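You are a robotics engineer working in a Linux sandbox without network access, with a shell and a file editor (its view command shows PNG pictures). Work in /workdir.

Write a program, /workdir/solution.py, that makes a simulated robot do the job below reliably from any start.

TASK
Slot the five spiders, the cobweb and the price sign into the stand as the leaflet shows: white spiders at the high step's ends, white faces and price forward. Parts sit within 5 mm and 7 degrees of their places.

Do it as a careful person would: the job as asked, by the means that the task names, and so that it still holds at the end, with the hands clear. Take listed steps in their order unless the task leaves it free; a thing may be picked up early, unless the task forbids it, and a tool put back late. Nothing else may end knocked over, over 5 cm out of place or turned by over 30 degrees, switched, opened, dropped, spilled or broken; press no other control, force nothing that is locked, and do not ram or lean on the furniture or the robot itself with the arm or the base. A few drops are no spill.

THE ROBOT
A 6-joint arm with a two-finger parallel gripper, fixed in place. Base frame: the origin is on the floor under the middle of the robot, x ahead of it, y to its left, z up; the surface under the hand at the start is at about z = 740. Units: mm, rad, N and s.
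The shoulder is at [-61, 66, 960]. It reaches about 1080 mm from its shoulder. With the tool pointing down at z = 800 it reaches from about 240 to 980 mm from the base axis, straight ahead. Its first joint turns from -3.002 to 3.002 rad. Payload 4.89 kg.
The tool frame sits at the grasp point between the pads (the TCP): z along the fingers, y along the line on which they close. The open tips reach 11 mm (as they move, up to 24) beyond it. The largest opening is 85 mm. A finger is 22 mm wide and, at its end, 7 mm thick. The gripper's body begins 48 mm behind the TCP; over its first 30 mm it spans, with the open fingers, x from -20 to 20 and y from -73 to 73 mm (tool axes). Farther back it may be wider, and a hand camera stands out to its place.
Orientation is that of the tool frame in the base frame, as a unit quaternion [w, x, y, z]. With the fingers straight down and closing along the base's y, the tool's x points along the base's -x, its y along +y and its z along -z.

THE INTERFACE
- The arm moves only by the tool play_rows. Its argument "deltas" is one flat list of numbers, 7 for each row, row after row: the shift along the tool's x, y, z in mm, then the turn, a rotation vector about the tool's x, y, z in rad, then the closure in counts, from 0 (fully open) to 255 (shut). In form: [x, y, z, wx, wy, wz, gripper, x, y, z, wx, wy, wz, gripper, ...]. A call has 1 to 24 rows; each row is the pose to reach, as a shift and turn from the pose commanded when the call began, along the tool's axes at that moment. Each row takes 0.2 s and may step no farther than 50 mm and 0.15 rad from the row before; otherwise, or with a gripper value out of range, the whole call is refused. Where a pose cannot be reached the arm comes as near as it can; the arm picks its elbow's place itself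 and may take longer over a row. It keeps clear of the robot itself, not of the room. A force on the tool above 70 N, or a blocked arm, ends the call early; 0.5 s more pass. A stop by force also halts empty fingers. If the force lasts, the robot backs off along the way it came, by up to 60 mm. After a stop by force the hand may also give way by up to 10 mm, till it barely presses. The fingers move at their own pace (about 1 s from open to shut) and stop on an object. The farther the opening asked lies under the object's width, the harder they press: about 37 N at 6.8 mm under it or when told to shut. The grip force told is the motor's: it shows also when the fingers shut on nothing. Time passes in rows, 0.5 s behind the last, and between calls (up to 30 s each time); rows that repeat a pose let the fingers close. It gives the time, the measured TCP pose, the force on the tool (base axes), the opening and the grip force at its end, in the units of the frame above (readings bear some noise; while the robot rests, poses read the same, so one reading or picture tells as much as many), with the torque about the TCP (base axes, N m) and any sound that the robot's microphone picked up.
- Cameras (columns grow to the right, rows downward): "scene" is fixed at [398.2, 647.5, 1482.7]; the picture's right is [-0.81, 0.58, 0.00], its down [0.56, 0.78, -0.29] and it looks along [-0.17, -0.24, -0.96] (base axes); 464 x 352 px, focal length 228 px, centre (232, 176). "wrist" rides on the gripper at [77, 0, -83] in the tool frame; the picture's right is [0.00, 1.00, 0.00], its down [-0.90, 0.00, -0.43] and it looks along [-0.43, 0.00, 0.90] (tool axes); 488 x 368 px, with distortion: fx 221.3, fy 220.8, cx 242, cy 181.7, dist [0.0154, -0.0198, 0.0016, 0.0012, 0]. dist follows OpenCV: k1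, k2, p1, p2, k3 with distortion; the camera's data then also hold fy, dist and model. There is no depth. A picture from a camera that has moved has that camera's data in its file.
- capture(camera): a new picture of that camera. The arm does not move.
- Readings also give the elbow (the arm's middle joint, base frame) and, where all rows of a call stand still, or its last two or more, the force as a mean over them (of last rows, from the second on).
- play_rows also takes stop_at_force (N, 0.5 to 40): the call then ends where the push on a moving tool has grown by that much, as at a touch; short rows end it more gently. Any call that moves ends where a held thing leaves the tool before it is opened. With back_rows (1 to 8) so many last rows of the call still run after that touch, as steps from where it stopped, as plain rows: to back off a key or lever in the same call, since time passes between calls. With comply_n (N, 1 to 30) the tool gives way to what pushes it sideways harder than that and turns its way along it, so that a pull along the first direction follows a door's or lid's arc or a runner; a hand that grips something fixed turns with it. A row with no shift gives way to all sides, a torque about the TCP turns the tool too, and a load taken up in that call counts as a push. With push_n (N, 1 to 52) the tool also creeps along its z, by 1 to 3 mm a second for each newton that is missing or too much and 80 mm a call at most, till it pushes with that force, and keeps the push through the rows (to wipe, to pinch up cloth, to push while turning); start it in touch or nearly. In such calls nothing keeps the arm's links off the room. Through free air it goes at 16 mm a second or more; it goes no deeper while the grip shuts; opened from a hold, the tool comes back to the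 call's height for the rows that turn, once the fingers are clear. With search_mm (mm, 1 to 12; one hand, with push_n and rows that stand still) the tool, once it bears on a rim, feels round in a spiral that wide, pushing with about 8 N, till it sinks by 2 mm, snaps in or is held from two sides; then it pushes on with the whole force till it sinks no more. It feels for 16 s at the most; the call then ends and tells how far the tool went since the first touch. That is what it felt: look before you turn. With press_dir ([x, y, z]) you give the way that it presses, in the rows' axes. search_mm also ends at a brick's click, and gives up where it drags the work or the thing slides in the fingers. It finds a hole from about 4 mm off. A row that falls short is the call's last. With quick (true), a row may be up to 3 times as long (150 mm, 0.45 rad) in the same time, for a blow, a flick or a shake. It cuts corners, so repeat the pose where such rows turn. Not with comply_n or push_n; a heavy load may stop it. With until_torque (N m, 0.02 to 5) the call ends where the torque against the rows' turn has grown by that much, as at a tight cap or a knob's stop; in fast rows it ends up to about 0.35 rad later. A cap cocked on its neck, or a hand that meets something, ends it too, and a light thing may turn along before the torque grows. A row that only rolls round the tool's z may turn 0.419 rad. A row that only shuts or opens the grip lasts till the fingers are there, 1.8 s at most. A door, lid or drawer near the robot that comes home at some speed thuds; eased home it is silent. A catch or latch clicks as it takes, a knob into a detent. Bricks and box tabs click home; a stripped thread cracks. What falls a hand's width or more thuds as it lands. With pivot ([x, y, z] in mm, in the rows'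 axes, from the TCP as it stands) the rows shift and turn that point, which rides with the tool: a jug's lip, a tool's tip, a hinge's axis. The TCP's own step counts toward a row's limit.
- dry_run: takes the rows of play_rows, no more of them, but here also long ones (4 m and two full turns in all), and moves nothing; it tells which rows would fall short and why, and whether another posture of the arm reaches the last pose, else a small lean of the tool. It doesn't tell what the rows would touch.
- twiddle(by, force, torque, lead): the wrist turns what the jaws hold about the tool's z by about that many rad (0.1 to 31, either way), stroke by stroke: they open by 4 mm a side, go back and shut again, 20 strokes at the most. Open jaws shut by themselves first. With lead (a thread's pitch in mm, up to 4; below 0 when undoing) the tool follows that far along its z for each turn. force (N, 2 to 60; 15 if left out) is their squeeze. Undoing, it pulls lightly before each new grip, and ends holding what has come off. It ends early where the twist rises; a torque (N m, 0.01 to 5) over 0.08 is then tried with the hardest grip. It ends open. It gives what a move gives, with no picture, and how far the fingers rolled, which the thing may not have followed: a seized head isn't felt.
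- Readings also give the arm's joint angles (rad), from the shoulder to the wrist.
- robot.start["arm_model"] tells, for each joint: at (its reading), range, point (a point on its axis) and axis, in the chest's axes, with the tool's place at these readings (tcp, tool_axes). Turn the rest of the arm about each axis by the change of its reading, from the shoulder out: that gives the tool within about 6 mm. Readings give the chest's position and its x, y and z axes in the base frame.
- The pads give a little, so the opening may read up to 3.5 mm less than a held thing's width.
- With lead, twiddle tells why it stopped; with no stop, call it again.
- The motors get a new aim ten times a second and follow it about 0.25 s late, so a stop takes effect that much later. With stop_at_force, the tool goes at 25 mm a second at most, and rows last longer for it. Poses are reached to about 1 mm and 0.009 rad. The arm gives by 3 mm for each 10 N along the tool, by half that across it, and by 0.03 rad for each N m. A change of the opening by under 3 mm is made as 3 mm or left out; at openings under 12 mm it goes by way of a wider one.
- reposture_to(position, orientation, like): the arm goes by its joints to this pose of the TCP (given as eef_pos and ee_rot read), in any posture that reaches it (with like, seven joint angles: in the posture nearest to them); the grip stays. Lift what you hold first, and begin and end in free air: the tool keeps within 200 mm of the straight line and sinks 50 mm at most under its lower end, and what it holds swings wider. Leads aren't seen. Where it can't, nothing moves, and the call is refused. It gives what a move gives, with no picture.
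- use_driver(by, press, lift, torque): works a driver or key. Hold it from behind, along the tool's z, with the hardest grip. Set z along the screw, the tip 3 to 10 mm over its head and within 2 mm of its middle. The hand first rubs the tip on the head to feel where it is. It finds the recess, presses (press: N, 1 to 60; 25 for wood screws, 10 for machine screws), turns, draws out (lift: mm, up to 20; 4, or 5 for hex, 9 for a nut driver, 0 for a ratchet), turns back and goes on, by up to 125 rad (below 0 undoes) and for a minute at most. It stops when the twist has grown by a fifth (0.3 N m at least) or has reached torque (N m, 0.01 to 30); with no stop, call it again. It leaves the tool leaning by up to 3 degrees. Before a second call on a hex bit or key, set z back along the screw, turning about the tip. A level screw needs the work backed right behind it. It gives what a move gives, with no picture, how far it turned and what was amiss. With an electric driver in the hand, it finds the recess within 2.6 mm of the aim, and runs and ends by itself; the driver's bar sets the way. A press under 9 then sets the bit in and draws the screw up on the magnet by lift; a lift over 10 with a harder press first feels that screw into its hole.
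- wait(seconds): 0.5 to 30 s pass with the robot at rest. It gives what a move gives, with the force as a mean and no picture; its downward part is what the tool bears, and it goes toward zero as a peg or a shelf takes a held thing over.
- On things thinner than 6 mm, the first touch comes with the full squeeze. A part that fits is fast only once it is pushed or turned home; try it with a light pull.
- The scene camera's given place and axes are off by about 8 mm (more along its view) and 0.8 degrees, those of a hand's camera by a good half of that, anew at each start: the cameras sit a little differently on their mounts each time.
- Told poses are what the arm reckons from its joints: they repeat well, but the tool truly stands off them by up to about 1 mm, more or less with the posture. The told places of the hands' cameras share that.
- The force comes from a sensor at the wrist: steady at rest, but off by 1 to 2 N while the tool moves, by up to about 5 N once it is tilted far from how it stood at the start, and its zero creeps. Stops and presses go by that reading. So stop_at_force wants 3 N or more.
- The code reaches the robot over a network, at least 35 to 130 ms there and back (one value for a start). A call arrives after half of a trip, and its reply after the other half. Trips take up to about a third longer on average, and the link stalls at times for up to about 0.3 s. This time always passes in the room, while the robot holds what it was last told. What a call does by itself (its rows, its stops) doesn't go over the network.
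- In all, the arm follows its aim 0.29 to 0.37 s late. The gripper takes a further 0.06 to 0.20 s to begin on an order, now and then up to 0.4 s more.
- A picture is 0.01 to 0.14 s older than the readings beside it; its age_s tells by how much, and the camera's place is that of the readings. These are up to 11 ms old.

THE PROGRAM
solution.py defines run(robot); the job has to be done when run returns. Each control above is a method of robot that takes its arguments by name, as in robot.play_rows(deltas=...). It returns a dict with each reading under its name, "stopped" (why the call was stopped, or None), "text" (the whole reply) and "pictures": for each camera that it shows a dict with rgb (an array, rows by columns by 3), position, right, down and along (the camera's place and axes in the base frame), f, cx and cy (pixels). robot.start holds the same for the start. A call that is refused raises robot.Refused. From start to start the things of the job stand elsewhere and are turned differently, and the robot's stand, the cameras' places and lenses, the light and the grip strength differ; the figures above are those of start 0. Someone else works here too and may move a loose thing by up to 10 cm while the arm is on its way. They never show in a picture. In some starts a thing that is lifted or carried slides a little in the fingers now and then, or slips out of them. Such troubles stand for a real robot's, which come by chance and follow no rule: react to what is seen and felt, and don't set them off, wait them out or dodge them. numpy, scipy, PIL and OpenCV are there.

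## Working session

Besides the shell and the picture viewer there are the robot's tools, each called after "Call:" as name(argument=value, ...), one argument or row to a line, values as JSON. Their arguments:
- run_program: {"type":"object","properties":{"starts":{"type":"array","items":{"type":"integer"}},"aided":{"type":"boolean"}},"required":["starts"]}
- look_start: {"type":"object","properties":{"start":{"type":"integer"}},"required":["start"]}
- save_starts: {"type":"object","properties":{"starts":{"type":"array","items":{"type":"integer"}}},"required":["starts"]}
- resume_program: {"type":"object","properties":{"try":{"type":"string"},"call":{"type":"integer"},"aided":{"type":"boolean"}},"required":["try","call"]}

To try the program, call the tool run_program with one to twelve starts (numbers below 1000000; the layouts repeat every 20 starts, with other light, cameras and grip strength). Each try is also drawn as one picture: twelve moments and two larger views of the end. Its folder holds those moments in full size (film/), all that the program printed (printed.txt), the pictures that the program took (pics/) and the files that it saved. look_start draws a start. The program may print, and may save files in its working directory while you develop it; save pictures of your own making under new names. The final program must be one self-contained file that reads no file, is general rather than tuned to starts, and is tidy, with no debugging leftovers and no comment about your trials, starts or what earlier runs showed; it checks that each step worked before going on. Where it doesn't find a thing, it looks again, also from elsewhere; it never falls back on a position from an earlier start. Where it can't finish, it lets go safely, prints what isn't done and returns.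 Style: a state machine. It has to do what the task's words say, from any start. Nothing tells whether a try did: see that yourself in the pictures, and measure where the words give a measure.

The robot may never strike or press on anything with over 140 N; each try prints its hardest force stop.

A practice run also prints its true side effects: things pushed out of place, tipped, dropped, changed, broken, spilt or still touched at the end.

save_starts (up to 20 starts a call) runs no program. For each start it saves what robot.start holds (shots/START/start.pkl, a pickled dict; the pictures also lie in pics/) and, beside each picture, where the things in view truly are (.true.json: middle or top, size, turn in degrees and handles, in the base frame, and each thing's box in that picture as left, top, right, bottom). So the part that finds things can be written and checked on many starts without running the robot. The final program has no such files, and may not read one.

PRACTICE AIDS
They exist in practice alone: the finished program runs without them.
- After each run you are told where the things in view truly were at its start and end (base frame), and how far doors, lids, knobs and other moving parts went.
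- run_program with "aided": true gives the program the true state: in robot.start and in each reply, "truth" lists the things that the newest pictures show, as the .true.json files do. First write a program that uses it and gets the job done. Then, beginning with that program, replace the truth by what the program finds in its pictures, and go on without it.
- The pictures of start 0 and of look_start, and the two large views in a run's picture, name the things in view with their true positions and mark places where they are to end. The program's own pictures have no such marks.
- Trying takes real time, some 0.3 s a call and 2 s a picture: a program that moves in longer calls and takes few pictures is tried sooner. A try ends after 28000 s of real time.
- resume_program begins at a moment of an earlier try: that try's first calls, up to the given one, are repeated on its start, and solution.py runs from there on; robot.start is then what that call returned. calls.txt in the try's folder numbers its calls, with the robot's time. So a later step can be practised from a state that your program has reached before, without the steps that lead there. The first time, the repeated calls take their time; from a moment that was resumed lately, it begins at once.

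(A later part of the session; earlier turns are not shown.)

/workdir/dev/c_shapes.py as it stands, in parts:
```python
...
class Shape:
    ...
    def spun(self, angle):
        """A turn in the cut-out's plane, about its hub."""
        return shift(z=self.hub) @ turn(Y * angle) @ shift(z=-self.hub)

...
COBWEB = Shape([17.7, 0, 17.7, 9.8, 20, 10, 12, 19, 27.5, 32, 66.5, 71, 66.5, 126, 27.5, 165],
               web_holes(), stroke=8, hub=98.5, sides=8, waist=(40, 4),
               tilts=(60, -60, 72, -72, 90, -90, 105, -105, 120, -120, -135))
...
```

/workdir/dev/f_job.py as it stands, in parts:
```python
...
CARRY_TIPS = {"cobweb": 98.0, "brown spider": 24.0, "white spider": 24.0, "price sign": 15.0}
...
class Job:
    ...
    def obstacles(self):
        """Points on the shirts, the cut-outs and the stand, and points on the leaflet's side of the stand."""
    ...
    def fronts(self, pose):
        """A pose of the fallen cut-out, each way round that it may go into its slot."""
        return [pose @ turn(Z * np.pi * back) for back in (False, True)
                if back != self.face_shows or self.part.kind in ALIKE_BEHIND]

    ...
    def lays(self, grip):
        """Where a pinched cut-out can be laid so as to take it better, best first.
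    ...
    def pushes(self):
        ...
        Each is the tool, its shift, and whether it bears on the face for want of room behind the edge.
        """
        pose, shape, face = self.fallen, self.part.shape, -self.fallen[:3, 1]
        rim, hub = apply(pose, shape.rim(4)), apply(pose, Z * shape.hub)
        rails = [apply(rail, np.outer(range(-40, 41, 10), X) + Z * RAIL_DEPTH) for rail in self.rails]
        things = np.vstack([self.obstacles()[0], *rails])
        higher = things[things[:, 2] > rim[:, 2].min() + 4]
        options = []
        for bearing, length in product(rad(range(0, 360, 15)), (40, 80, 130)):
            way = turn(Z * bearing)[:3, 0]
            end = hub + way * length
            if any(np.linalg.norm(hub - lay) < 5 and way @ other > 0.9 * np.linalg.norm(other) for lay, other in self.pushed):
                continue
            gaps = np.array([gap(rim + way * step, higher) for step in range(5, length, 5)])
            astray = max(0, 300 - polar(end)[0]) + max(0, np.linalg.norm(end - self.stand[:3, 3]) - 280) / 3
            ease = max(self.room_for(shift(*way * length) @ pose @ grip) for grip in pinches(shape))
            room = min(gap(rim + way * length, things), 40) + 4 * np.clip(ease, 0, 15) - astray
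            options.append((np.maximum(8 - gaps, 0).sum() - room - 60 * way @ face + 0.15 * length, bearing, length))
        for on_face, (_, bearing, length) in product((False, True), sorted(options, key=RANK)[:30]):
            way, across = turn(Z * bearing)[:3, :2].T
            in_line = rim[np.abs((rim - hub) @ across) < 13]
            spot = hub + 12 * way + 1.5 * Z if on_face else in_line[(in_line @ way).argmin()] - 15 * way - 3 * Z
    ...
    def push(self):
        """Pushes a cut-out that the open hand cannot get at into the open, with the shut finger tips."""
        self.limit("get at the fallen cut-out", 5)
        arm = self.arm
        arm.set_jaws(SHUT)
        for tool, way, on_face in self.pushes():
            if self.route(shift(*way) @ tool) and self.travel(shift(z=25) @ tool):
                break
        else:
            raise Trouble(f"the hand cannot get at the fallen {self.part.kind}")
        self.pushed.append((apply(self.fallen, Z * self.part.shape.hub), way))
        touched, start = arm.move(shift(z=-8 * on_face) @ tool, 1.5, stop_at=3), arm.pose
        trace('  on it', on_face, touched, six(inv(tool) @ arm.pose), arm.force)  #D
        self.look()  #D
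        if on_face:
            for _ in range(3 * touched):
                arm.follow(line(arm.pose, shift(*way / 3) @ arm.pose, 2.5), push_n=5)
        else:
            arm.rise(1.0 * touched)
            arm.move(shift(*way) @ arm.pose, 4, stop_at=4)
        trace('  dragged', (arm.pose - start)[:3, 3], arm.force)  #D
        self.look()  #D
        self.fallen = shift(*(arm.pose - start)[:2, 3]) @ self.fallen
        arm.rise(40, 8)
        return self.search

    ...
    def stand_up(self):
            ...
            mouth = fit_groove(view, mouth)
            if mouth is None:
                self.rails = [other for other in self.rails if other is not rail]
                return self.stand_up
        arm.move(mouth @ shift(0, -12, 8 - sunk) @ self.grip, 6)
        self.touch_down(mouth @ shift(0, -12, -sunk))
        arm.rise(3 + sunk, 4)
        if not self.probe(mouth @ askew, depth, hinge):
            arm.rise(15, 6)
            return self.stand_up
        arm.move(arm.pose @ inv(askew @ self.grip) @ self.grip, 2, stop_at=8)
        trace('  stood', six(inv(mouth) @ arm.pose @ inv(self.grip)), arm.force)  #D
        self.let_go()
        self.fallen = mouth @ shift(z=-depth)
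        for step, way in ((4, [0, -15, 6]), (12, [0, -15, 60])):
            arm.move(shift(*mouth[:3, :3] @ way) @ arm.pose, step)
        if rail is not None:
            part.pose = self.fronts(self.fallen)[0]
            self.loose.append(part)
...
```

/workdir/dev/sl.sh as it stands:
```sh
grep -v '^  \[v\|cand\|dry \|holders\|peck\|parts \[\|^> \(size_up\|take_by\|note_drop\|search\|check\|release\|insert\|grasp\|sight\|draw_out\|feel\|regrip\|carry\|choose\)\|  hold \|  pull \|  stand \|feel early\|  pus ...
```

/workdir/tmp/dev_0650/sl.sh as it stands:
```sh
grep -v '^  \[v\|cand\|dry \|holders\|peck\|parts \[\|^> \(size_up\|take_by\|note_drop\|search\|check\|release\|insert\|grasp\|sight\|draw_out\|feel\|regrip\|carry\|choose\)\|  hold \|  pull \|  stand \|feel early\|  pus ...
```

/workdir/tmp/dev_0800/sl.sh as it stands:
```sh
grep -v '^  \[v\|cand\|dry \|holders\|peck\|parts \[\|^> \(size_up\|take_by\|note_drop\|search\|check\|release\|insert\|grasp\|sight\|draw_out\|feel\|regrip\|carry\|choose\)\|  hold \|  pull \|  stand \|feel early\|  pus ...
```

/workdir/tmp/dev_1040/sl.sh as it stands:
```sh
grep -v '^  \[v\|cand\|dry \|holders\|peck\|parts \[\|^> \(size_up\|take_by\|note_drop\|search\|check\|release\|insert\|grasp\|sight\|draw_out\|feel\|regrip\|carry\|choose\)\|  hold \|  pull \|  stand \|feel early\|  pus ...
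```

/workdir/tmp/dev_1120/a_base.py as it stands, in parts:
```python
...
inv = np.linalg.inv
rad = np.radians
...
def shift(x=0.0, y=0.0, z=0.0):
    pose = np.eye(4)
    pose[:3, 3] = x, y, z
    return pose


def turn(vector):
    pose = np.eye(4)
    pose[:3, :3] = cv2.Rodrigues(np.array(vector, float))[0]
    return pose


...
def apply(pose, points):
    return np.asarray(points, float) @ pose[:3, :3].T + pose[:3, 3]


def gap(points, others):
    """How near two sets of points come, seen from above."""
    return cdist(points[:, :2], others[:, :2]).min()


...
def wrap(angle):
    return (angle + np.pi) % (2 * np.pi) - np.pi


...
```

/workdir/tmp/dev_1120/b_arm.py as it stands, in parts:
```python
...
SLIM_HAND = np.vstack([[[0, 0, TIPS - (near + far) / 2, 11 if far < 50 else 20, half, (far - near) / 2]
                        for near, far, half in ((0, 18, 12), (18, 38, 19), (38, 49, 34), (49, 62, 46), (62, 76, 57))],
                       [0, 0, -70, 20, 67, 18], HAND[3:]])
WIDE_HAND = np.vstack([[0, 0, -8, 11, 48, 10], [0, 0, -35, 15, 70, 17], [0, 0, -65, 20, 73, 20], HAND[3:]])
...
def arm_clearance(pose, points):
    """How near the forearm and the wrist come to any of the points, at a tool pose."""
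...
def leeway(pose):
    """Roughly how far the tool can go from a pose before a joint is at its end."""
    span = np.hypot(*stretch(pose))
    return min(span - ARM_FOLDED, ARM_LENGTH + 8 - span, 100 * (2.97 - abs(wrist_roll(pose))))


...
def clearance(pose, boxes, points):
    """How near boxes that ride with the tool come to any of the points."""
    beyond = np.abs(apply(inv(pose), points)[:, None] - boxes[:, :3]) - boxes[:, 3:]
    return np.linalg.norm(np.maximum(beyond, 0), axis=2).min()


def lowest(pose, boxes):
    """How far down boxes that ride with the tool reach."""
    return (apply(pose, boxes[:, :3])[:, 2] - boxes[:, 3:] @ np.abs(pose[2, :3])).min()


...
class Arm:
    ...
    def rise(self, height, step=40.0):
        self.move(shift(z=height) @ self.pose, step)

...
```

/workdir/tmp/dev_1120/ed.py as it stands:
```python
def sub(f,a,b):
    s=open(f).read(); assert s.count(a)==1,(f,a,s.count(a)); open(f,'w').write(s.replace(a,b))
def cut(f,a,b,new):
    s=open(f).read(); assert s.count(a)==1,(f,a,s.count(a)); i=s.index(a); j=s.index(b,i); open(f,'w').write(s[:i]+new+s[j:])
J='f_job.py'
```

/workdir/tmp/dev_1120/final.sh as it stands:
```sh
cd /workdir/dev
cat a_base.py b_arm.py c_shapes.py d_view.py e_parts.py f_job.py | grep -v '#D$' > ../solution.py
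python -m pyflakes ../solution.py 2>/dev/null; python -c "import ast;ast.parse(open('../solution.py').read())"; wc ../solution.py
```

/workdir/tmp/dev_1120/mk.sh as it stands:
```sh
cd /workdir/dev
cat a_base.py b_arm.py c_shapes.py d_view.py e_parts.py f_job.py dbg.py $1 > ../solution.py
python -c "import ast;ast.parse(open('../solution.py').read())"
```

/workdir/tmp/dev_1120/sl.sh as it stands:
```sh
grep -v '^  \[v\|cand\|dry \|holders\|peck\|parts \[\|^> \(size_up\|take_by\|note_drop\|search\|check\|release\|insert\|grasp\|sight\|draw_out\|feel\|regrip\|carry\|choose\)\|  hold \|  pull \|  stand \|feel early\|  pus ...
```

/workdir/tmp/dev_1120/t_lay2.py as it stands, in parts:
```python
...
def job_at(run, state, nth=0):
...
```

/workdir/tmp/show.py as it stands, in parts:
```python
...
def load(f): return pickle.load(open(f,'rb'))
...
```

View /workdir/tmp/a.png

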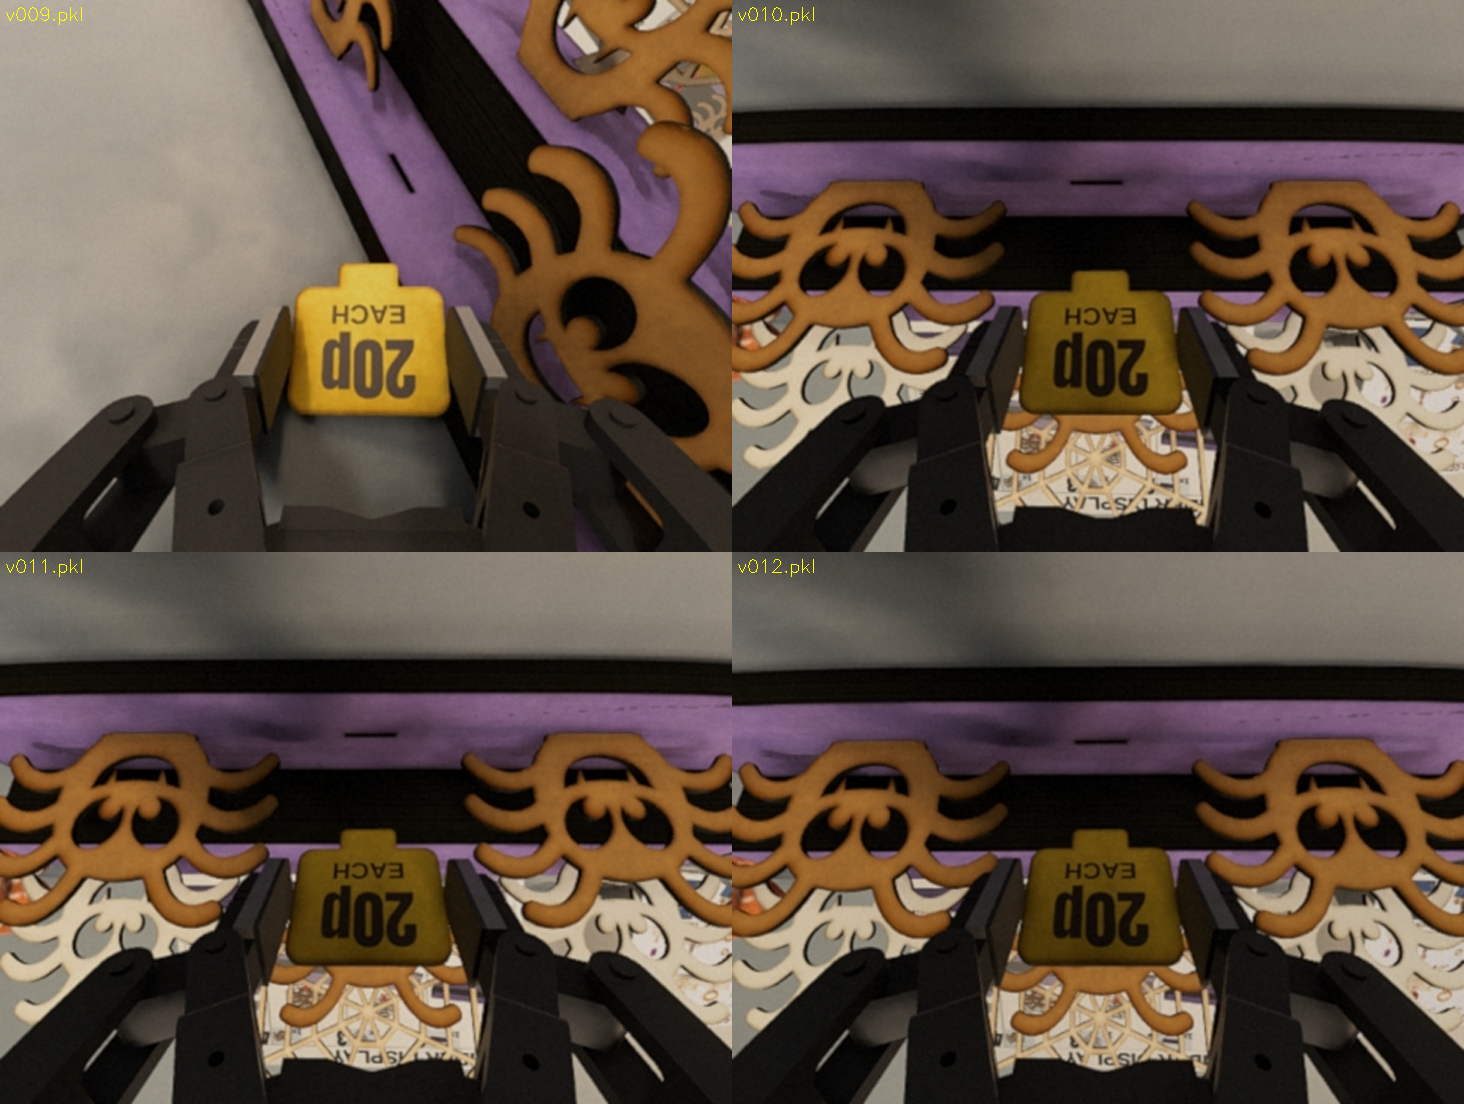

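```bash
cd /workdir; python - <<'E'
import glob,re
from collections import Counter
res=Counter(); ex=[]
for f in sorted(glob.glob('runs/0[4-7]*/log.txt')):
    n=0; 
    for l in open(f):
        if l.startswith('> stand_up'): n+=1
        elif l.startswith('  stood') and n: res['ok',n]+=1; n>1 and ex.append((f,n)); n=0
        elif l.startswith('> ') and n: res['other '+l.split()[1],n]+=1; n=0
print(sorted(res.items())); print(ex)
E
grep -n "def refit_part" -A32 dev/e_parts.py
```

```text
[(('ok', 1), 77), (('ok', 2), 1), (('other back_off', 1), 3), (('other back_off', 7), 1), (('other back_off', 10), 1), (('other check', 1), 11), (('other choose', 1), 9), (('other note_drop', 1), 73), (('other note_drop', 2), 5), (('other note_drop', 4), 1), (('other note_drop', 6), 1)]
[('runs/041_start130/log.txt', 2)]
79:def refit_part(views, kind, pose, free, level=0.0):
80-    """Fits a cut-out that is already near pose by the colour that its face has there."""
81-    for _ in range(2):
82-        pose, score = fit_part([(view, telling_layer(view, kind, pose)) for view in views], kind, pose, free, level)
83-    return pose, score
84-
85-
86-def rail_yaw(view, pose):
87-    """Which way the empty rails run, round a cut-out that stands alone on its board."""
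88-    x, y = np.meshgrid(np.arange(-34, 35, 2.0), np.arange(-40, 140, 0.4))
89-    grid, layer = np.stack([x, y, 0 * x + RAIL_DEPTH], -1), np.log(view.rgb[..., 2])
90-    yaws = yaw_of(pose) + rad(np.arange(-4, 4, 0.1))
91-    edges = [np.diff(view.sample(layer, apply(upright(*pose[:3, 3], yaw), grid)), axis=0) for yaw in yaws]
92-    sharpness = (np.clip(edges, -0.15, 0.15).mean(2) ** 2).sum(1)
93-    return yaws[uniform_filter1d(sharpness, 5).argmax()]
94-
95-
96-def fit_groove(view, mouth):
97-    """Corrects the pose of empty rails' mouth by their dark groove and front. None if these do not show."""
98-    xs, ys = np.arange(-70, 70.1, 2.0), np.arange(-40, 40.1, 0.25)
99-    grid = np.stack([*np.meshgrid(xs, ys, indexing="ij"), np.zeros((len(xs), len(ys)))], -1)
100-    layer, best = np.log(view.rgb.mean(2)), (0.42, None)
101-    for twist in rad(np.arange(-8, 8.1, 0.5)):
102-        pose = mouth @ turn(Z * twist)
103-        light = uniform_filter1d(view.sample(layer, apply(pose, grid)), 8, axis=1)
104-        far, near, front = (np.roll(light, round(-4 * y), 1) for y in (4, -4, -9.5))
105-        match = np.tanh(np.minimum(far, near) - light) + 0.4 * np.tanh(2 * (near - front))
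106-        match = uniform_filter1d(match, 39, axis=0, mode="constant")[:, 42:-42]
107-        i, j = np.unravel_index(match.argmax(), match.shape)
108-        best = max(best, (match[i, j], pose @ shift(xs[i], ys[j + 42])), key=RANK)
109-    trace('  groove', round(best[0], 2), np.zeros(6) if best[1] is None else six(inv(mouth) @ best[1]))  #D
110-    return best[1]
111-
```

```bash
cd /workdir/dev; cat > /tmp/p3.py <<'E'
from ed import *
sub(J,'''            arm.rise(15, 6)
            return self.stand_up
''','''            arm.rise(15, 6)     # it may have swung between the fingers: better take it anew
            return self.stand_up if next(self.lays(self.grip), None) is None else self.lay_down
''')
cut(J,'''        for bearing, length in product(rad(range(0, 360, 15)), (40, 80, 130)):''','''            gaps = np.array([gap(rim + way * step''','''        in_vain = [bearing for place, bearing in self.pushed if np.linalg.norm(place - hub) < 5]
        for bearing, length in product(rad(range(0, 360, 15)), (40, 80, 130)):
            if any(abs(wrap(bearing - other)) < 0.4 for other in in_vain):
                continue
            way = turn(Z * bearing)[:3, 0]
            end = hub + way * length
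''')
sub(J,'''        self.pushed.append((apply(self.fallen, Z * self.part.shape.hub), way))''','''        self.pushed.append((apply(self.fallen, Z * self.part.shape.hub), np.arctan2(way[1], way[0])))''')
E
PYTHONPATH=. python /tmp/p3.py; sh final.sh; python lint.py; sh mk.sh e_drop2.py
```

```text
 1818 11464 90600 ../solution.py
UNDEFINED set()
1819 lines
```

Call:
run_program(
  starts=[233,234,235,236,237,238],
  aided=true,
)

```text
start 233: the program ran to its end; ended at 2727 s after 1385 calls; force stops 0; side effects: none; picture: runs/071_start233/film.png
truly, at the start (base frame, mm): stepped display stand middle [324.0, 506.0, 772.0], turned -40.0 degrees; brown display spider middle [60.0, 690.0, 803.0], turned -36.0 degrees; brown display spider middle [558.0, 220.0, 803.0], turned -52.0 degrees; brown display spider middle [653.0, 293.0, 803.0], turned -52.0 degrees; white display spider middle [96.0, 739.0, 803.0], turned -36.0 degrees; white display spider middle [605.0, 256.0, 803.0], turned -52.0 degrees; cobweb cutout middle [130.0, 785.0, 836.0], turned -36.0 degrees; price sign middle [510.0, 183.0, 782.0], turned -52.0 degrees; spider and cobweb board middle [78.0, 715.0, 751.0], turned -36.0 degrees; dust cap middle [18.0, 880.0, 760.0], turned -45.0 degrees; focus lens middle [64.0, 926.0, 763.0], turned -45.0 degrees
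truly, at the end (base frame, mm): stepped display stand middle [324.0, 506.0, 772.0], turned -40.0 degrees; brown display spider middle [60.0, 690.0, 803.0], turned -36.0 degrees; brown display spider middle [558.0, 220.0, 803.0], turned -52.0 degrees; brown display spider middle [653.0, 293.0, 803.0], turned -52.0 degrees; white display spider middle [96.0, 739.0, 803.0], turned -36.0 degrees; white display spider middle [605.0, 256.0, 803.0], turned -52.0 degrees; cobweb cutout middle [292.0, 468.0, 783.0], turned -40.0 degrees; price sign middle [510.0, 183.0, 782.0], turned -52.0 degrees; spider and cobweb board middle [78.0, 714.0, 751.0], turned -36.0 degrees; spider and price board middle [581.0, 238.0, 751.0], turned -52.0 degrees; spider leaflet middle [561.0, 702.0, 873.0], turned -36.0 degrees
carry: injected
lay_down: injected
lay_down: injected
lay_down: injected
search: too many tries to find what was dropped
lay_down: injected
lay_down: injected
lay_down: injected
lay_down: injected
lay_down: injected
search: too many tries to find what was dropped
Not done: no cobweb is in slot 1.
Not done: no brown spider is in slot 2.
Not done: no white spider is in slot 3.
Not done: no white spider is in slot 4.
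Not done: no brown spider is in slot 5.
Not done: no brown spider is in slot 6.
Not done: no price sign is in slot 7.

start 234: the program ran to its end; ended at 795 s after 489 calls; force stops 0; side effects: none; picture: runs/071_start234/film.png
truly, at the start (base frame, mm): stepped display stand middle [378.0, 347.0, 772.0], turned 53.0 degrees; brown display spider middle [107.0, 618.0, 803.0], turned -55.0 degrees; brown display spider middle [518.0, 168.0, 803.0], turned -70.0 degrees; brown display spider middle [631.0, 208.0, 803.0], turned -70.0 degrees; white display spider middle [156.0, 653.0, 803.0], turned -55.0 degrees; white display spider middle [574.0, 188.0, 803.0], turned -70.0 degrees; cobweb cutout middle [203.0, 686.0, 836.0], turned -55.0 degrees; price sign middle [461.0, 148.0, 782.0], turned -70.0 degrees; spider and cobweb board middle [132.0, 636.0, 751.0], turned -55.0 degrees; dust cap middle [18.0, 810.0, 760.0], turned -45.0 degrees
truly, at the end (base frame, mm): stepped display stand middle [378.0, 347.0, 772.0], turned 53.0 degrees; brown display spider middle [474.0, 406.0, 799.0], turned -127.0 degrees; brown display spider middle [367.0, 355.0, 844.0], turned 53.0 degrees; brown display spider middle [349.0, 238.0, 799.0], turned 53.0 degrees; white display spider middle [449.0, 466.0, 844.0], turned 54.0 degrees; white display spider middle [284.0, 244.0, 844.0], turned 53.0 degrees; cobweb cutout middle [335.0, 379.0, 877.0], turned 53.0 degrees; price sign middle [463.0, 148.0, 782.0], turned -70.0 degrees; spider and price board middle [547.0, 178.0, 751.0], turned -70.0 degrees; orange t-shirt middle [784.0, 345.0, 772.0], its own corners (two of the hem, then the upper outer ends) [[731.0, 285.0, 741.0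], [776.0, 343.0, 741.0], [888.0, 310.0, 741.0], [691.0, 360.0, 741.0]], the middle of its top edge [859.0, 388.0, 745.0], 21% lying open; spider leaflet middle [584.0, 685.0, 873.0], turned -41.0 degrees
carry: injected
carry: injected
All seven cut-outs are in their slots.

start 235: the program ran to its end; ended at 1192 s after 667 calls; force stops 0; side effects: none; picture: runs/071_start235/film.png
truly, at the start (base frame, mm): stepped display stand middle [385.0, 470.0, 772.0], turned 12.0 degrees; brown display spider middle [161.0, 645.0, 803.0], turned -46.0 degrees; brown display spider middle [635.0, 225.0, 803.0], turned -43.0 degrees; brown display spider middle [717.0, 313.0, 803.0], turned -43.0 degrees; white display spider middle [204.0, 687.0, 803.0], turned -46.0 degrees; white display spider middle [676.0, 269.0, 803.0], turned -43.0 degrees; cobweb cutout middle [245.0, 727.0, 836.0], turned -46.0 degrees; price sign middle [594.0, 182.0, 782.0], turned -43.0 degrees; spider and price board middle [655.0, 247.0, 751.0], turned -43.0 degrees; folded orange t-shirt middle [859.0, 32.0, 771.0], turned -44.0 degrees; folded orange t-shirt middle [863.0, 42.0, 750.0], turned -46.0 degrees
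truly, at the end (base frame, mm): stepped display stand middle [385.0, 470.0, 772.0], turned 12.0 degrees; brown display spider middle [291.0, 408.0, 799.0], turned 12.0 degrees; brown display spider middle [382.0, 484.0, 844.0], turned 12.0 degrees; brown display spider middle [496.0, 450.0, 799.0], turned 12.0 degrees; white display spider middle [247.0, 456.0, 844.0], turned 12.0 degrees; white display spider middle [517.0, 512.0, 844.0], turned 12.0 degrees; cobweb cutout middle [375.0, 523.0, 877.0], turned -168.0 degrees; price sign middle [593.0, 181.0, 782.0], turned -43.0 degrees; spider and price board middle [655.0, 247.0, 751.0], turned -43.0 degrees; spider leaflet middle [586.0, 756.0, 873.0], turned -46.0 degrees; orange t-shirt middle [890.0, 380.0, 772.0], its own corners (two of the hem, then the upper outer ends) [[837.0, 321.0, 741.0], [882.0, 378.0, 741.0], [994.0, 345.0, 741.0], [798.0, 398.0, 741.0]], the middle of its top edge [965.0, 423.0, 745.0], 20% lying open
carry: injected
carry: it slipped out of the fingers
carry: injected
stand_up: injected
stand_up: injected
All seven cut-outs are in their slots.

start 236: the program ran to its end; ended at 906 s after 527 calls; force stops 1, the hardest at 70 N; side effects: none; picture: runs/071_start236/film.png
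truly, at the start (base frame, mm): stepped display stand middle [313.0, 383.0, 772.0], turned -36.0 degrees; brown display spider middle [52.0, 608.0, 803.0], turned -48.0 degrees; brown display spider middle [513.0, 141.0, 803.0], turned -48.0 degrees; brown display spider middle [602.0, 220.0, 803.0], turned -48.0 degrees; white display spider middle [97.0, 648.0, 803.0], turned -48.0 degrees; white display spider middle [557.0, 180.0, 803.0], turned -48.0 degrees; cobweb cutout middle [140.0, 687.0, 836.0], turned -48.0 degrees; price sign middle [468.0, 101.0, 782.0], turned -48.0 degrees; spider leaflet middle [486.0, 591.0, 873.0], turned -53.0 degrees; spider and price board middle [535.0, 160.0, 751.0], turned -48.0 degrees
truly, at the end (base frame, mm): stepped display stand middle [313.0, 383.0, 772.0], turned -36.0 degrees; brown display spider middle [204.0, 412.0, 799.0], turned -36.0 degrees; brown display spider middle [321.0, 395.0, 844.0], turned -37.0 degrees; brown display spider middle [603.0, 221.0, 803.0], turned -48.0 degrees; white display spider middle [210.0, 477.0, 844.0], turned -36.0 degrees; white display spider middle [432.0, 313.0, 844.0], turned -37.0 degrees; cobweb cutout middle [345.0, 427.0, 877.0], turned 143.0 degrees; price sign middle [469.0, 102.0, 782.0], turned -48.0 degrees; spider and cobweb board middle [76.0, 630.0, 751.0], turned -49.0 degrees; spider leaflet middle [497.0, 598.0, 873.0], turned -51.0 degrees
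carry: injected
lay_down: stopped in row 23: the force on the tool passed its limit at 70 N (the readings are from after the stop); the commanded pose is now the measured one
back_off: it slipped out of the fingers
lay_down: it slipped out of the fingers
carry: it slipped out of the fingers
carry: it slipped out of the fingers
carry: injected
All seven cut-outs are in their slots.

start 237: the program ran to its end; ended at 832 s after 448 calls; force stops 0; side effects: none; picture: runs/071_start237/film.png
truly, at the start (base frame, mm): stepped display stand middle [358.0, 520.0, 772.0], turned -48.0 degrees; brown display spider middle [78.0, 704.0, 803.0], turned -31.0 degrees; brown display spider middle [539.0, 240.0, 803.0], turned -47.0 degrees; brown display spider middle [627.0, 323.0, 803.0], turned -47.0 degrees; white display spider middle [108.0, 756.0, 803.0], turned -31.0 degrees; white display spider middle [583.0, 281.0, 803.0], turned -47.0 degrees; cobweb cutout middle [138.0, 805.0, 836.0], turned -31.0 degrees; price sign middle [496.0, 199.0, 782.0], turned -47.0 degrees; spider and price board middle [561.0, 261.0, 751.0], turned -47.0 degrees
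truly, at the end (base frame, mm): stepped display stand middle [358.0, 520.0, 772.0], turned -48.0 degrees; brown display spider middle [369.0, 530.0, 844.0], turned -48.0 degrees; brown display spider middle [540.0, 241.0, 803.0], turned -47.0 degrees; brown display spider middle [257.0, 569.0, 799.0], turned -48.0 degrees; white display spider middle [276.0, 631.0, 844.0], turned -47.0 degrees; white display spider middle [462.0, 427.0, 844.0], turned -48.0 degrees; cobweb cutout middle [398.0, 557.0, 877.0], turned -48.0 degrees; price sign middle [496.0, 200.0, 782.0], turned -47.0 degrees; spider and cobweb board middle [93.0, 730.0, 751.0], turned -31.0 degrees; spider leaflet middle [479.0, 788.0, 873.0], turned -32.0 degrees
carry: injected
stand_up: injected
stand_up: it slipped out of the fingers
carry: injected
All seven cut-outs are in their slots.

start 238: the program ran to its end; ended at 1297 s after 670 calls; force stops 0; side effects: none; picture: runs/071_start238/film.png
truly, at the start (base frame, mm): stepped display stand middle [380.0, 492.0, 772.0], turned 68.0 degrees; brown display spider middle [128.0, 691.0, 803.0], turned -71.0 degrees; brown display spider middle [558.0, 253.0, 803.0], turned -53.0 degrees; brown display spider middle [654.0, 325.0, 803.0], turned -53.0 degrees; white display spider middle [185.0, 710.0, 803.0], turned -71.0 degrees; white display spider middle [606.0, 289.0, 803.0], turned -53.0 degrees; cobweb cutout middle [240.0, 729.0, 836.0], turned -71.0 degrees; price sign middle [510.0, 217.0, 782.0], turned -53.0 degrees; spider and price board middle [582.0, 271.0, 751.0], turned -53.0 degrees
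truly, at the end (base frame, mm): stepped display stand middle [380.0, 492.0, 772.0], turned 68.0 degrees; brown display spider middle [367.0, 497.0, 844.0], turned 68.0 degrees; brown display spider middle [379.0, 379.0, 799.0], turned 68.0 degrees; brown display spider middle [459.0, 573.0, 799.0], turned 67.0 degrees; white display spider middle [315.0, 370.0, 844.0], turned 67.0 degrees; white display spider middle [420.0, 624.0, 844.0], turned 67.0 degrees; cobweb cutout middle [327.0, 513.0, 877.0], turned 68.0 degrees; price sign middle [419.0, 476.0, 778.0], turned 68.0 degrees; spider and price board middle [583.0, 272.0, 751.0], turned -54.0 degrees; spider leaflet middle [645.0, 725.0, 873.0], turned -43.0 degrees; orange t-shirt middle [855.0, 415.0, 772.0], its own corners (two of the hem, then the upper outer ends) [[802.0, 356.0, 741.0], [847.0, 413.0, 741.0], [959.0, 381.0, 741.0], [762.0, 431.0, 741.0]], the middle of its top edge [930.0, 459.0, 745.0], 21% lying open
carry: injected
carry: injected
stand_up: injected
stand_up: injected
All seven cut-outs are in their slots.
```

```bash
cd /workdir; W=130 sh dev/sl.sh 071_start233 | grep -v "rooms\|^ lays\|FELL" | head -90
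```

```text
> find_stand None t 0.0 call 0
> calibrate_camera None t 5.1 call 5
cal 5 29 0.19 [-3.5038403497446216, 2.0684483303566035, 5.080327173768114, -0.0004090357137209263, -0.0013981661118623874, 0.00430
> survey None t 37.9 call 26
 chose cobweb [128.39 785.16] [ 0. 41.7 64. ] [ 0. 0. 98.] [180. -0. 0.] roll [-1.2 -1.58 -1.58]
DROP cobweb carry 122.1 moved [ 2.91 -16.74 147.45]
 no route []
 no route []
 no route []
 no route []
 no route []
 no route []
 no route []
 close 0 [ 0. 0. 0. -0. 0. 0.] tilt [ 8.24 98.23] middle [195.96 827. 752.46]
 no route []
 no route []
 no route []
 no route []
 no route []
 no route []
 no route []
 no route []
 no route []
 no route []
 no route []
 close 0 [-0. 0. 0. 0. 0. -0.] tilt [ 8.52 98.52] middle [195.5 827.14 752.95]
 no route []
 no route []
 no route []
 no route []
 no route []
 no route []
 no route []
 no route []
 no route []
 no route []
 no route []
 close 0 [ 0. 0. 0. -0. 0. 0.] tilt [ 8.54 98.54] middle [195.18 827.37 752.79]
 no route []
 no route []
 no route []
 no route []
 no route []
 no route []
 no route []
 close 0.85 [ 0.36 1.53 -0.39 0.67 0. 0.06] tilt [ 7.9 97.9] middle [195.04 826.8 752.68]
> pinch 0 t 223.0 call 115
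 down [-0.16 0.33 0.24 0.03 -0.12 0.03] [ -90. -105. 0.] [-0.3 0.6 -0.3]
 pinched 40.0 29.2 [0.3 0.5 0.3]
> lay_down 0 t 244.7 call 130
 propped [-0.29 2.26 -1.96 0.17 0.03 0.02] [-1.1 -0.6 1.9] T [0.9 0.7 2. ] yaw 0.3 tilt 35 h 97.0
 close 0.9 [ 0.43 -0.2 0.19 0.34 0.03 -0.11] tilt [31.8 58.2] middle [216.14 534.76 783.73]
> pinch 0 t 348.8 call 176
 down [-0.48 0.95 0.2 0.05 -0.03 -0.08] [90. 60. 0.] [-0.8 0.6 -0.3]
 pinched 35.8 30.5 [-0.8 -0.2 2.7]
> lay_down 0 t 378.9 call 197
DROP cobweb lay_down 387.1 moved [ 41.71 -305.52 123.66]
 close 0.88 [-0.3 -0.18 -0.13 0.22 0.01 0.29] tilt [25.83 64.86] middle [201. 516.57 776.72]
> pinch 0 t 448.8 call 236
 down [-0.12 -0.67 -0.08 -0.03 -0.02 0.03] [90. 60. 0.] [-0.2 0.4 0.2]
 pinched 35.8 30.2 [-0.2 0.2 0. ]
> lay_down 0 t 480.5 call 259
DROP cobweb lay_down 490.4 moved [ 113.17 -352.86 128.94]
 close 0.89 [-0.19 -1.52 -0.33 -0.35 -0.03 -0.47] tilt [26.36 63.64] middle [271.4 458.35 776.7 ]
> pinch 0 t 555.1 call 298
 down [-0.43 -0.2 -0.48 -0.06 -0. -0.1 ] [90. 60. 0.] [-0.2 -0.1 0.1]
 pinched 35.8 30.3 [-0.5 0.8 -0.1]
> lay_down 0 t 583.1 call 315
 propped [-0.4 -0.34 -0.51 0.02 -0.14 -0.09] [-0.2 -0.1 0.6] T [0.2 0.8 0.5] yaw 0.3 tilt 36 h 99.0
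 close 0.9 [ 0. -0.1 0.18 0.22 0.03 -0.11] tilt [30.82 59.18] middle [289.84 467.93 782.24]
> pinch 0 t 670.7 call 357
 down [ 0.12 0.71 -0.29 -0.05 0.01 -0.04] [90. 60. 0.] [-0.3 -0.2 -0.5]
 pinched 35.8 30.9 [-0.7 -0.2 2.2]
> lay_down 0 t 698.5 call 374
 propped [-0.53 0.05 0.12 0.05 -0.09 -0.06] [-0.2 0.6 -0.2] T [0.9 1.2 1. ] yaw 0.3 tilt 36 h 99.0
 close 0.91 [ 0.14 0.2 0.18 0.13 -0.04 -0.15] tilt [31.65 58.35] middle [292.48 470.35 783.25]
> pinch 0 t 782.6 call 416
 down [-0.27 0.74 0.22 0.09 0. -0.04] [90. 60. 0.] [-0.2 -0.1 0.3]
 pinched 35.8 31.0 [-0.2 -0.6 2.7]
> lay_down 0 t 811.0 call 433
DROP cobweb lay_down 820.1 moved [ 130.59 -359.39 115.77]
 close 0.88 [-0. -1.25 0.11 -0.19 -0.02 -0.44] tilt [25.96 64.04] middle [277.52 450.22 776.31]
> pinch 0 t 881.8 call 472
 down [-0.3 0.59 0.1 0.11 -0.07 -0.24] [90. 60. 0.] [-0.4 -0.2 0.5]
 pinched 35.8 31.2 [-0.7 -0.6 0.3]
> lay_down 0 t 908.7 call 489
 propped [ 0.03 0.27 0.12 0.06 -0.17 0.02] [-0.2 -0.1 0.3] T [1.6 0.7 0.4] yaw -0.7 tilt 36 h 98.0
 close 0.9 [-0.09 -0.09 -0.08 0.14 0.01 -0.09] tilt [31.87 58.13] middle [292.87 470.58 783.59]
> pinch 0 t 994.8 call 531
 down [0.08 0.85 0.49 0.07 0.08 0.03] [90. 60. 0.] [0. 0. 0.5]
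```

```bash
cd /workdir; W=260 sh dev/sl.sh 071_start236 | grep -v "rooms\|FELL\|seated" | head -30; grep -n "!!" -B12 runs/071_start236/log.txt | cut -c1-400 | tail -16
```

```text
> find_stand None t 0.0 call 0
> calibrate_camera None t 4.7 call 5
cal 5 30 0.15 [-0.8815417033304166, -0.9557040572385848, -7.746040185012626, 0.007516253933238328, -0.00277077472143809, -0.0008092004836951095, 313.64521509193946, 383.54157958329984, 740.5526467419005, -0.6373272074842793]
> survey None t 36.3 call 26
 chose cobweb [142.06 687.36] [ 0. 41.7 64. ] [ 0. 0. 98.] [180. -0. 0.] roll [-1.04 -1.79 -1.79]
DROP cobweb carry 91.2 moved [ 108.71 -239.82 182.41]
 close 0.83 [-70.63 2.6 30.06 1.18 45.56 -0.52] tilt [ 77.41 167.41] middle [ 75.12 590.21 835.09]
> pinch 0 t 229.7 call 117
 lays []
 lays []
 lays [19, 19, 21, 21]
 down [-0.48 0.37 -0.15 -0.04 -0.14 0.18] [ -90. -120. 0.] [-0.7 -2. 0.5]
 pinched 35.9 20.6 [-1.1 -2. 1.4]
> lay_down 0 t 256.3 call 136
 lays [18, 18, 20, 20]
 !! clock: 275.8 | eef_pos: [510.8, 424.3, 968.0] | ee_rot: [-0.466, -0.378, 0.764, -0.239] | wrist_force: [-2.3, -1.9, 2.3] | torque: [0.37, -0.34, 0.19] | finger_gap: 13.3 | gripper_force: 1.4 | joint angles: [0.641, 1.119, 0.0, 0.398, 0.436, 1.833, -0.122] 
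TROUBLE lay_down stopped in row 23: the force on the tool passed its limit at 70 N (the readings are from after the stop); the commanded pose is now the measured one
> back_off 0 t 275.8 call 142
DROP cobweb back_off 277.5 moved [ 357.48 -275.53 219.98]
 no route []
 no route []
 close 0.93 [ 0.44 -1.07 0.11 -0.46 -0.09 -0.23] tilt [ 0.12 89.97] middle [474.81 360.54 805.94]
> pinch 0 t 311.8 call 165
 lays [23, 23, 23, 23]
 down [-0.01 -0.03 0.25 0.02 -0.17 -0.2 ] [90. 60. 0.] [-0.9 1.2 0.8]
 pinched 35.9 20.3 [-1.4 1.4 0.6]
> lay_down 0 t 347.4 call 187
 lays [23, 23, 23, 23]
DROP cobweb lay_down 352.4 moved [ 392.33 -273.09 112.05]
 no route []
65-  close 0.83 [-70.63   2.6   30.06   1.18  45.56  -0.52] tilt [ 77.41 167.41] middle [ 75.12 590.21 835.09]
66-> take_by_faces 0 t 229.7 call 117
67-> pinch 0 t 229.7 call 117
68-  rooms [  3.  -3.   3. -13.   2.  -8.   2.   2.   2.   2.  15.]
69-  lays []
70-  lays []
71-  lays [19, 19, 21, 21]
72-  down [-0.48  0.37 -0.15 -0.04 -0.14  0.18] [ -90. -120.    0.] [-0.7 -2.   0.5]
73-  pinched 35.9 20.6 [-1.1 -2.   1.4]
74-  [v020]
75-> lay_down 0 t 256.3 call 136
76-  lays [18, 18, 20, 20]
77:  !! clock: 275.8 | eef_pos: [510.8, 424.3, 968.0] | ee_rot: [-0.466, -0.378, 0.764, -0.239] | wrist_force: [-2.3, -1.9, 2.3] | torque: [0.37, -0.34, 0.19] | finger_gap: 13.3 | gripper_force: 1.4 | joint angles: [0.641, 1.119, 0.0, 0.398, 0.436, 1.833, -0.122] | elbow: [362.9, 234.0, 1145.9] | joints allow a turn about the tool's z of: [3.142, -2.793] | chest position: [0.6, 0.5, 960.0] | chest
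```

```bash
cd /workdir/dev; cat > t_y.py <<'E'
__name__='x'
exec(open('t_lay2.py').read())
trace=lambda *a:None
for k in (1,4):
    j=job_at('071_start233','pinch',k)
    print('stand',j.stand[:3,3],apply(inv(j.stand)@j.fallen,[0,0,0]))
    known,beyond=j.obstacles(); shape=COBWEB
    top = shift(z=shape.crown - CARRY_TIPS['cobweb']) @ j.carry_grip
    for pose in j.fronts(j.fallen):
      for sector in (0,1,-1):
        for depth in (42,25,15,11):
            grip=shape.spun(sector*np.pi/4)@shift(z=-depth)@top
            out=[]
            for back in (0,depth+20):
                tool=pose@grip@shift(z=-back); hand=SLIM_HAND
                out.append(np.round([lowest(tool, hand[hand[:, 2] < -15]) - j.table - 6, clearance(tool, hand, beyond) + 2, min(clearance(shift(z=height) @ tool, hand, known) for height in (0, 20, 50, 90)), arm_clearance(tool, known), leeway(tool)]))
            print(sector,depth,*out)
    break
j=job_at('071_start236','lay_down',0)
print(j.stand[:3,3]); 
for p in islice(j.lays(j.grip),3): print(apply(inv(j.stand)@p,[[0,0,0],[0,0,100]]).round(), (p@j.grip)[:3,3].round(), (p@j.grip)[:3,2].round(2), clearance(p@j.grip,WIDE_HAND,j.obstacles()[1]), arm_clearance(p@j.grip,j.obstacles()[1]))
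E
python t_y.py; grep -n "" ../runs/071_start236/calls.txt | sed -n 136,145p | cut -c1-200; ls ../runs/071_start236/film
```

```text
stand [322.88 505.72 740.36] [-100.23 -116.95   -0.11]
0 42 [ 42.   2.   0. 153.  72.] [ 74.   2.  23. 214.  17.]
0 25 [ 51.   2.   0. 170.  57.] [ 74.   2.  23. 214.  17.]
0 15 [ 56.   2.   6. 180.  48.] [ 74.   2.  23. 214.  17.]
0 11 [ 58.   2.  10. 184.  45.] [ 74.   2.  23. 214.  17.]
1 42 [ 19.   2.   0.  72. 129.] [ 42.   2.   0. 113. 126.]
1 25 [ 25.   2.   0.  83. 128.] [ 42.   2.   0. 113. 126.]
1 15 [ 29.   2.   0.  90. 128.] [ 42.   2.   0. 113. 126.]
1 11 [ 30.   2.   0.  92. 128.] [ 42.   2.   0. 113. 126.]
-1 42 [19.  2.  0. 74. 44.] [ 42.   2.   0. 120. -13.]
-1 25 [25.  2.  0. 87. 29.] [ 42.   2.   0. 120. -13.]
-1 15 [29.  2.  0. 95. 19.] [ 42.   2.   0. 120. -13.]
-1 11 [30.  2.  0. 98. 16.] [ 42.   2.   0. 120. -13.]
0 42 [ 42.   2.   0. 153.  72.] [ 74.   2.  23. 214.  17.]
0 25 [ 51.   2.   0. 170.  57.] [ 74.   2.  23. 214.  17.]
0 15 [ 56.   2.   6. 180.  48.] [ 74.   2.  23. 214.  17.]
0 11 [ 58.   2.  10. 184.  45.] [ 74.   2.  23. 214.  17.]
1 42 [19.  2.  0. 74. 44.] [ 42.   2.   0. 120. -13.]
1 25 [25.  2.  0. 87. 29.] [ 42.   2.   0. 120. -13.]
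1 15 [29.  2.  0. 95. 19.] [ 42.   2.   0. 120. -13.]
1 11 [30.  2.  0. 98. 16.] [ 42.   2.   0. 120. -13.]
-1 42 [ 19.   2.   0.  72. 151.] [ 42.   2.   0. 113. 134.]
-1 25 [ 25.   2.   0.  83. 151.] [ 42.   2.   0. 113. 134.]
-1 15 [ 29.   2.   0.  90. 152.] [ 42.   2.   0. 113. 134.]
-1 11 [ 30.   2.   0.  92. 152.] [ 42.   2.   0. 113. 134.]
[313.65 383.54 740.55]
[[140. 159.   1.]
 [140.  78.  60.]] [528. 437. 761.] [-0.54 -0.73 -0.41] 14.064243279210931 -24.699633184976623
[[140. 159.   1.]
 [140.  78.  60.]] [528. 437. 761.] [-0.54 -0.73 -0.41] 14.064243279210931 -24.699633184976623
[[-100.  159.    1.]
 [-100.   78.   60.]] [335. 580. 761.] [-0.54 -0.73 -0.41] 8.030880686116404 -29.737272328131798
136:136 256.3 s play_rows
137:137 257.5 s dry_run
138:138 258.9 s dry_run
139:139 260.0 s dry_run
140:140 265.4 s play_rows
141:141 270.7 s play_rows
142:142 275.8 s play_rows
143:143 275.8 s dry_run
144:144 277.5 s play_rows
145:145 277.9 s dry_run
00_0s.png
01_29s.png
02_54s.png
03_97s.png
04_138s.png
05_216s.png
06_276s.png
07_384s.png
08_476s.png
09_655s.png
10_766s.png
11_906s.png
```

View /workdir/runs/071_start236/film.png

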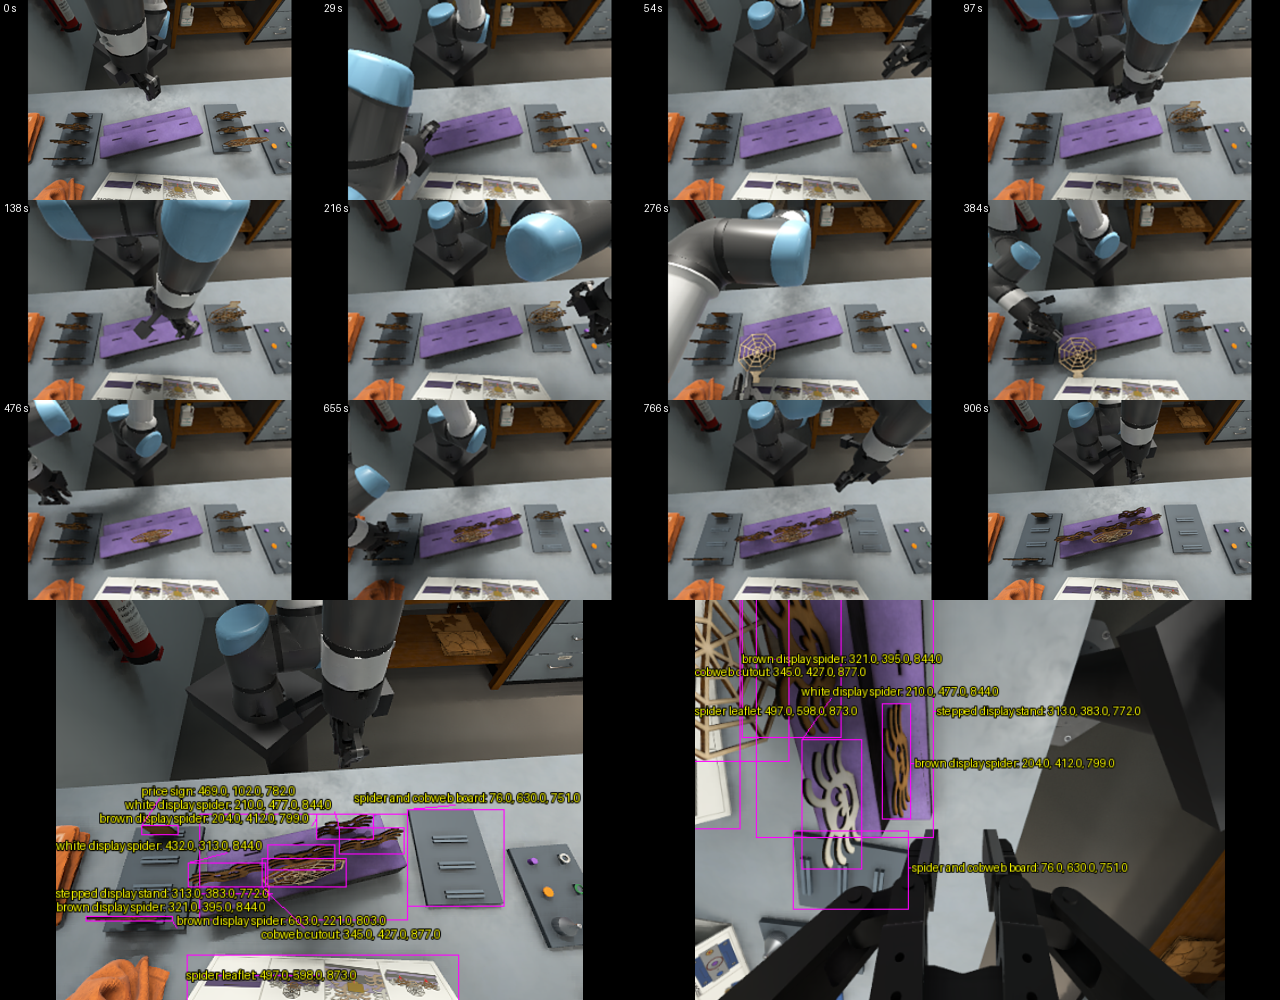

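```bash
cd /workdir/runs;  python /workdir/tmp/show.py /workdir/tmp/a.png 0.75 4 071_start236/v00[1-8].pkl 071_start233/v00[1-4].pkl 071_start238/v00[1-4].pkl; python - <<'E'
import pickle,glob,json,numpy as np
d=pickle.load(open('071_start236/v001.pkl','rb'))
print([t for t in d['truth'] if 'leaflet' in t['name']])
E
cat ../dev/d_view.py | sed -n 1,75p; grep -n "def spot_cloth" -A22 ../dev/e_parts.py
```

```text
[{'name': 'spider leaflet', 'centre': [486.0, 591.0, 873.0], 'size': [420.0, 193.0, 265.0], 'yaw': -53.0, 'tilt': 0, 'foot_top_z': [740.0, 1005.0]}]
# ---------------------------------------------------------------- pictures


def ramp(value, low, high):
    return np.clip((value - low) / (high - low), 0, 1).astype(np.float32)


class View:
    """One picture with its camera. mount is how the camera sits off its told place."""

    def __init__(self, picture, mount=np.eye(4)):
        axes = np.column_stack([picture[key] for key in ("right", "down", "along")])
        self.told = shift(*picture["position"]) @ turn(Rotation.from_matrix(axes).as_rotvec())
        self.mount = mount
        self.focal = np.array([picture["f"], picture.get("fy", picture["f"])])
        self.centre = np.array([picture["cx"], picture["cy"]])
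        self.dist = np.array(picture.get("dist", np.zeros(5)), float)
        rgb = picture["rgb"].astype(np.float32) + 8
        chroma = np.log(rgb / rgb[..., 1:2])
        grey = (np.abs(chroma).max(2) < 0.2) & (rgb[..., 1] > 60) & (rgb.max(2) < 255)
        self.rgb = rgb / np.exp(np.median(chroma[grey], 0)) if grey.any() else rgb
        soft = cv2.GaussianBlur(self.rgb, (0, 0), 0.7)
        self.light = soft[..., 1]
        self.red, self.blue = np.log(soft[..., 0] / self.light), np.log(soft[..., 2] / self.light)
        self.purple = ramp(np.minimum(2 * self.red, self.blue), 0.15, 0.35)
        self.marks = self.slot_marks()

    @property
    def pose(self):
        return self.told @ self.mount

    def project(self, points):
        local = apply(inv(self.pose), points)
        flat = np.clip(local[..., :2] / np.maximum(local[..., 2:], 1.0), -2, 2)
        x, y = flat[..., 0], flat[..., 1]
        r = x * x + y * y
        k1, k2, p1, p2, k3 = self.dist
        gain = 1 + r * (k1 + r * (k2 + r * k3))
        bent = np.stack([x * gain + 2 * p1 * x * y + p2 * (r + 2 * x * x),
                         y * gain + 2 * p2 * x * y + p1 * (r + 2 * y * y)], -1)
        return bent * self.focal + self.centre

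    def rays(self, pixels):
        flat = ((np.reshape(pixels, (-1, 1, 2)) - self.centre) / self.focal).astype(float)
        flat = cv2.undistortPoints(flat, np.eye(3), self.dist).reshape(-1, 2)
        return np.column_stack([flat, np.ones(len(flat))]) @ self.pose[:3, :3].T

    def on_level(self, pixels, height):
        eye, rays = self.pose[:3, 3], self.rays(pixels)
        return eye + rays * ((height - eye[2]) / rays[:, 2:])

    def sample(self, layer, points):
        """A layer's values where these points show; 0 outside the picture."""
        u, v = np.moveaxis(self.project(points), -1, 0)
        return map_coordinates(layer, [v, u], order=1)

    def slot_marks(self):
        """Pixels and darkness of each dark mark that lies within purple."""
        blue = self.rgb[..., 2]
        dark = 1 - blue / cv2.morphologyEx(blue, cv2.MORPH_CLOSE, np.ones((13, 13)))
        count, labels, stats, _ = cv2.connectedComponentsWithStats(np.uint8(dark > 0.3))
        marks = []
        for label in range(1, count):
            left, top, width, height, area = stats[label]
            box = np.s_[top - 4:top + height + 4, left - 4:left + width + 4]
            if not 10 <= area <= 900 or labels[box].shape != (height + 8, width + 8):
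                continue
            mark = np.uint8(labels[box] == label)
            near, far = (cv2.dilate(mark, np.ones((size, size))) > 0 for size in (3, 7))
            if (self.purple[box][far & ~near] > 0.35).mean() > 0.95:
                v, u = np.nonzero(near)
                marks.append((np.column_stack([u + left - 4, v + top - 4]),
                              np.maximum(dark[box][near] - 0.08, 0)))
        return marks
```

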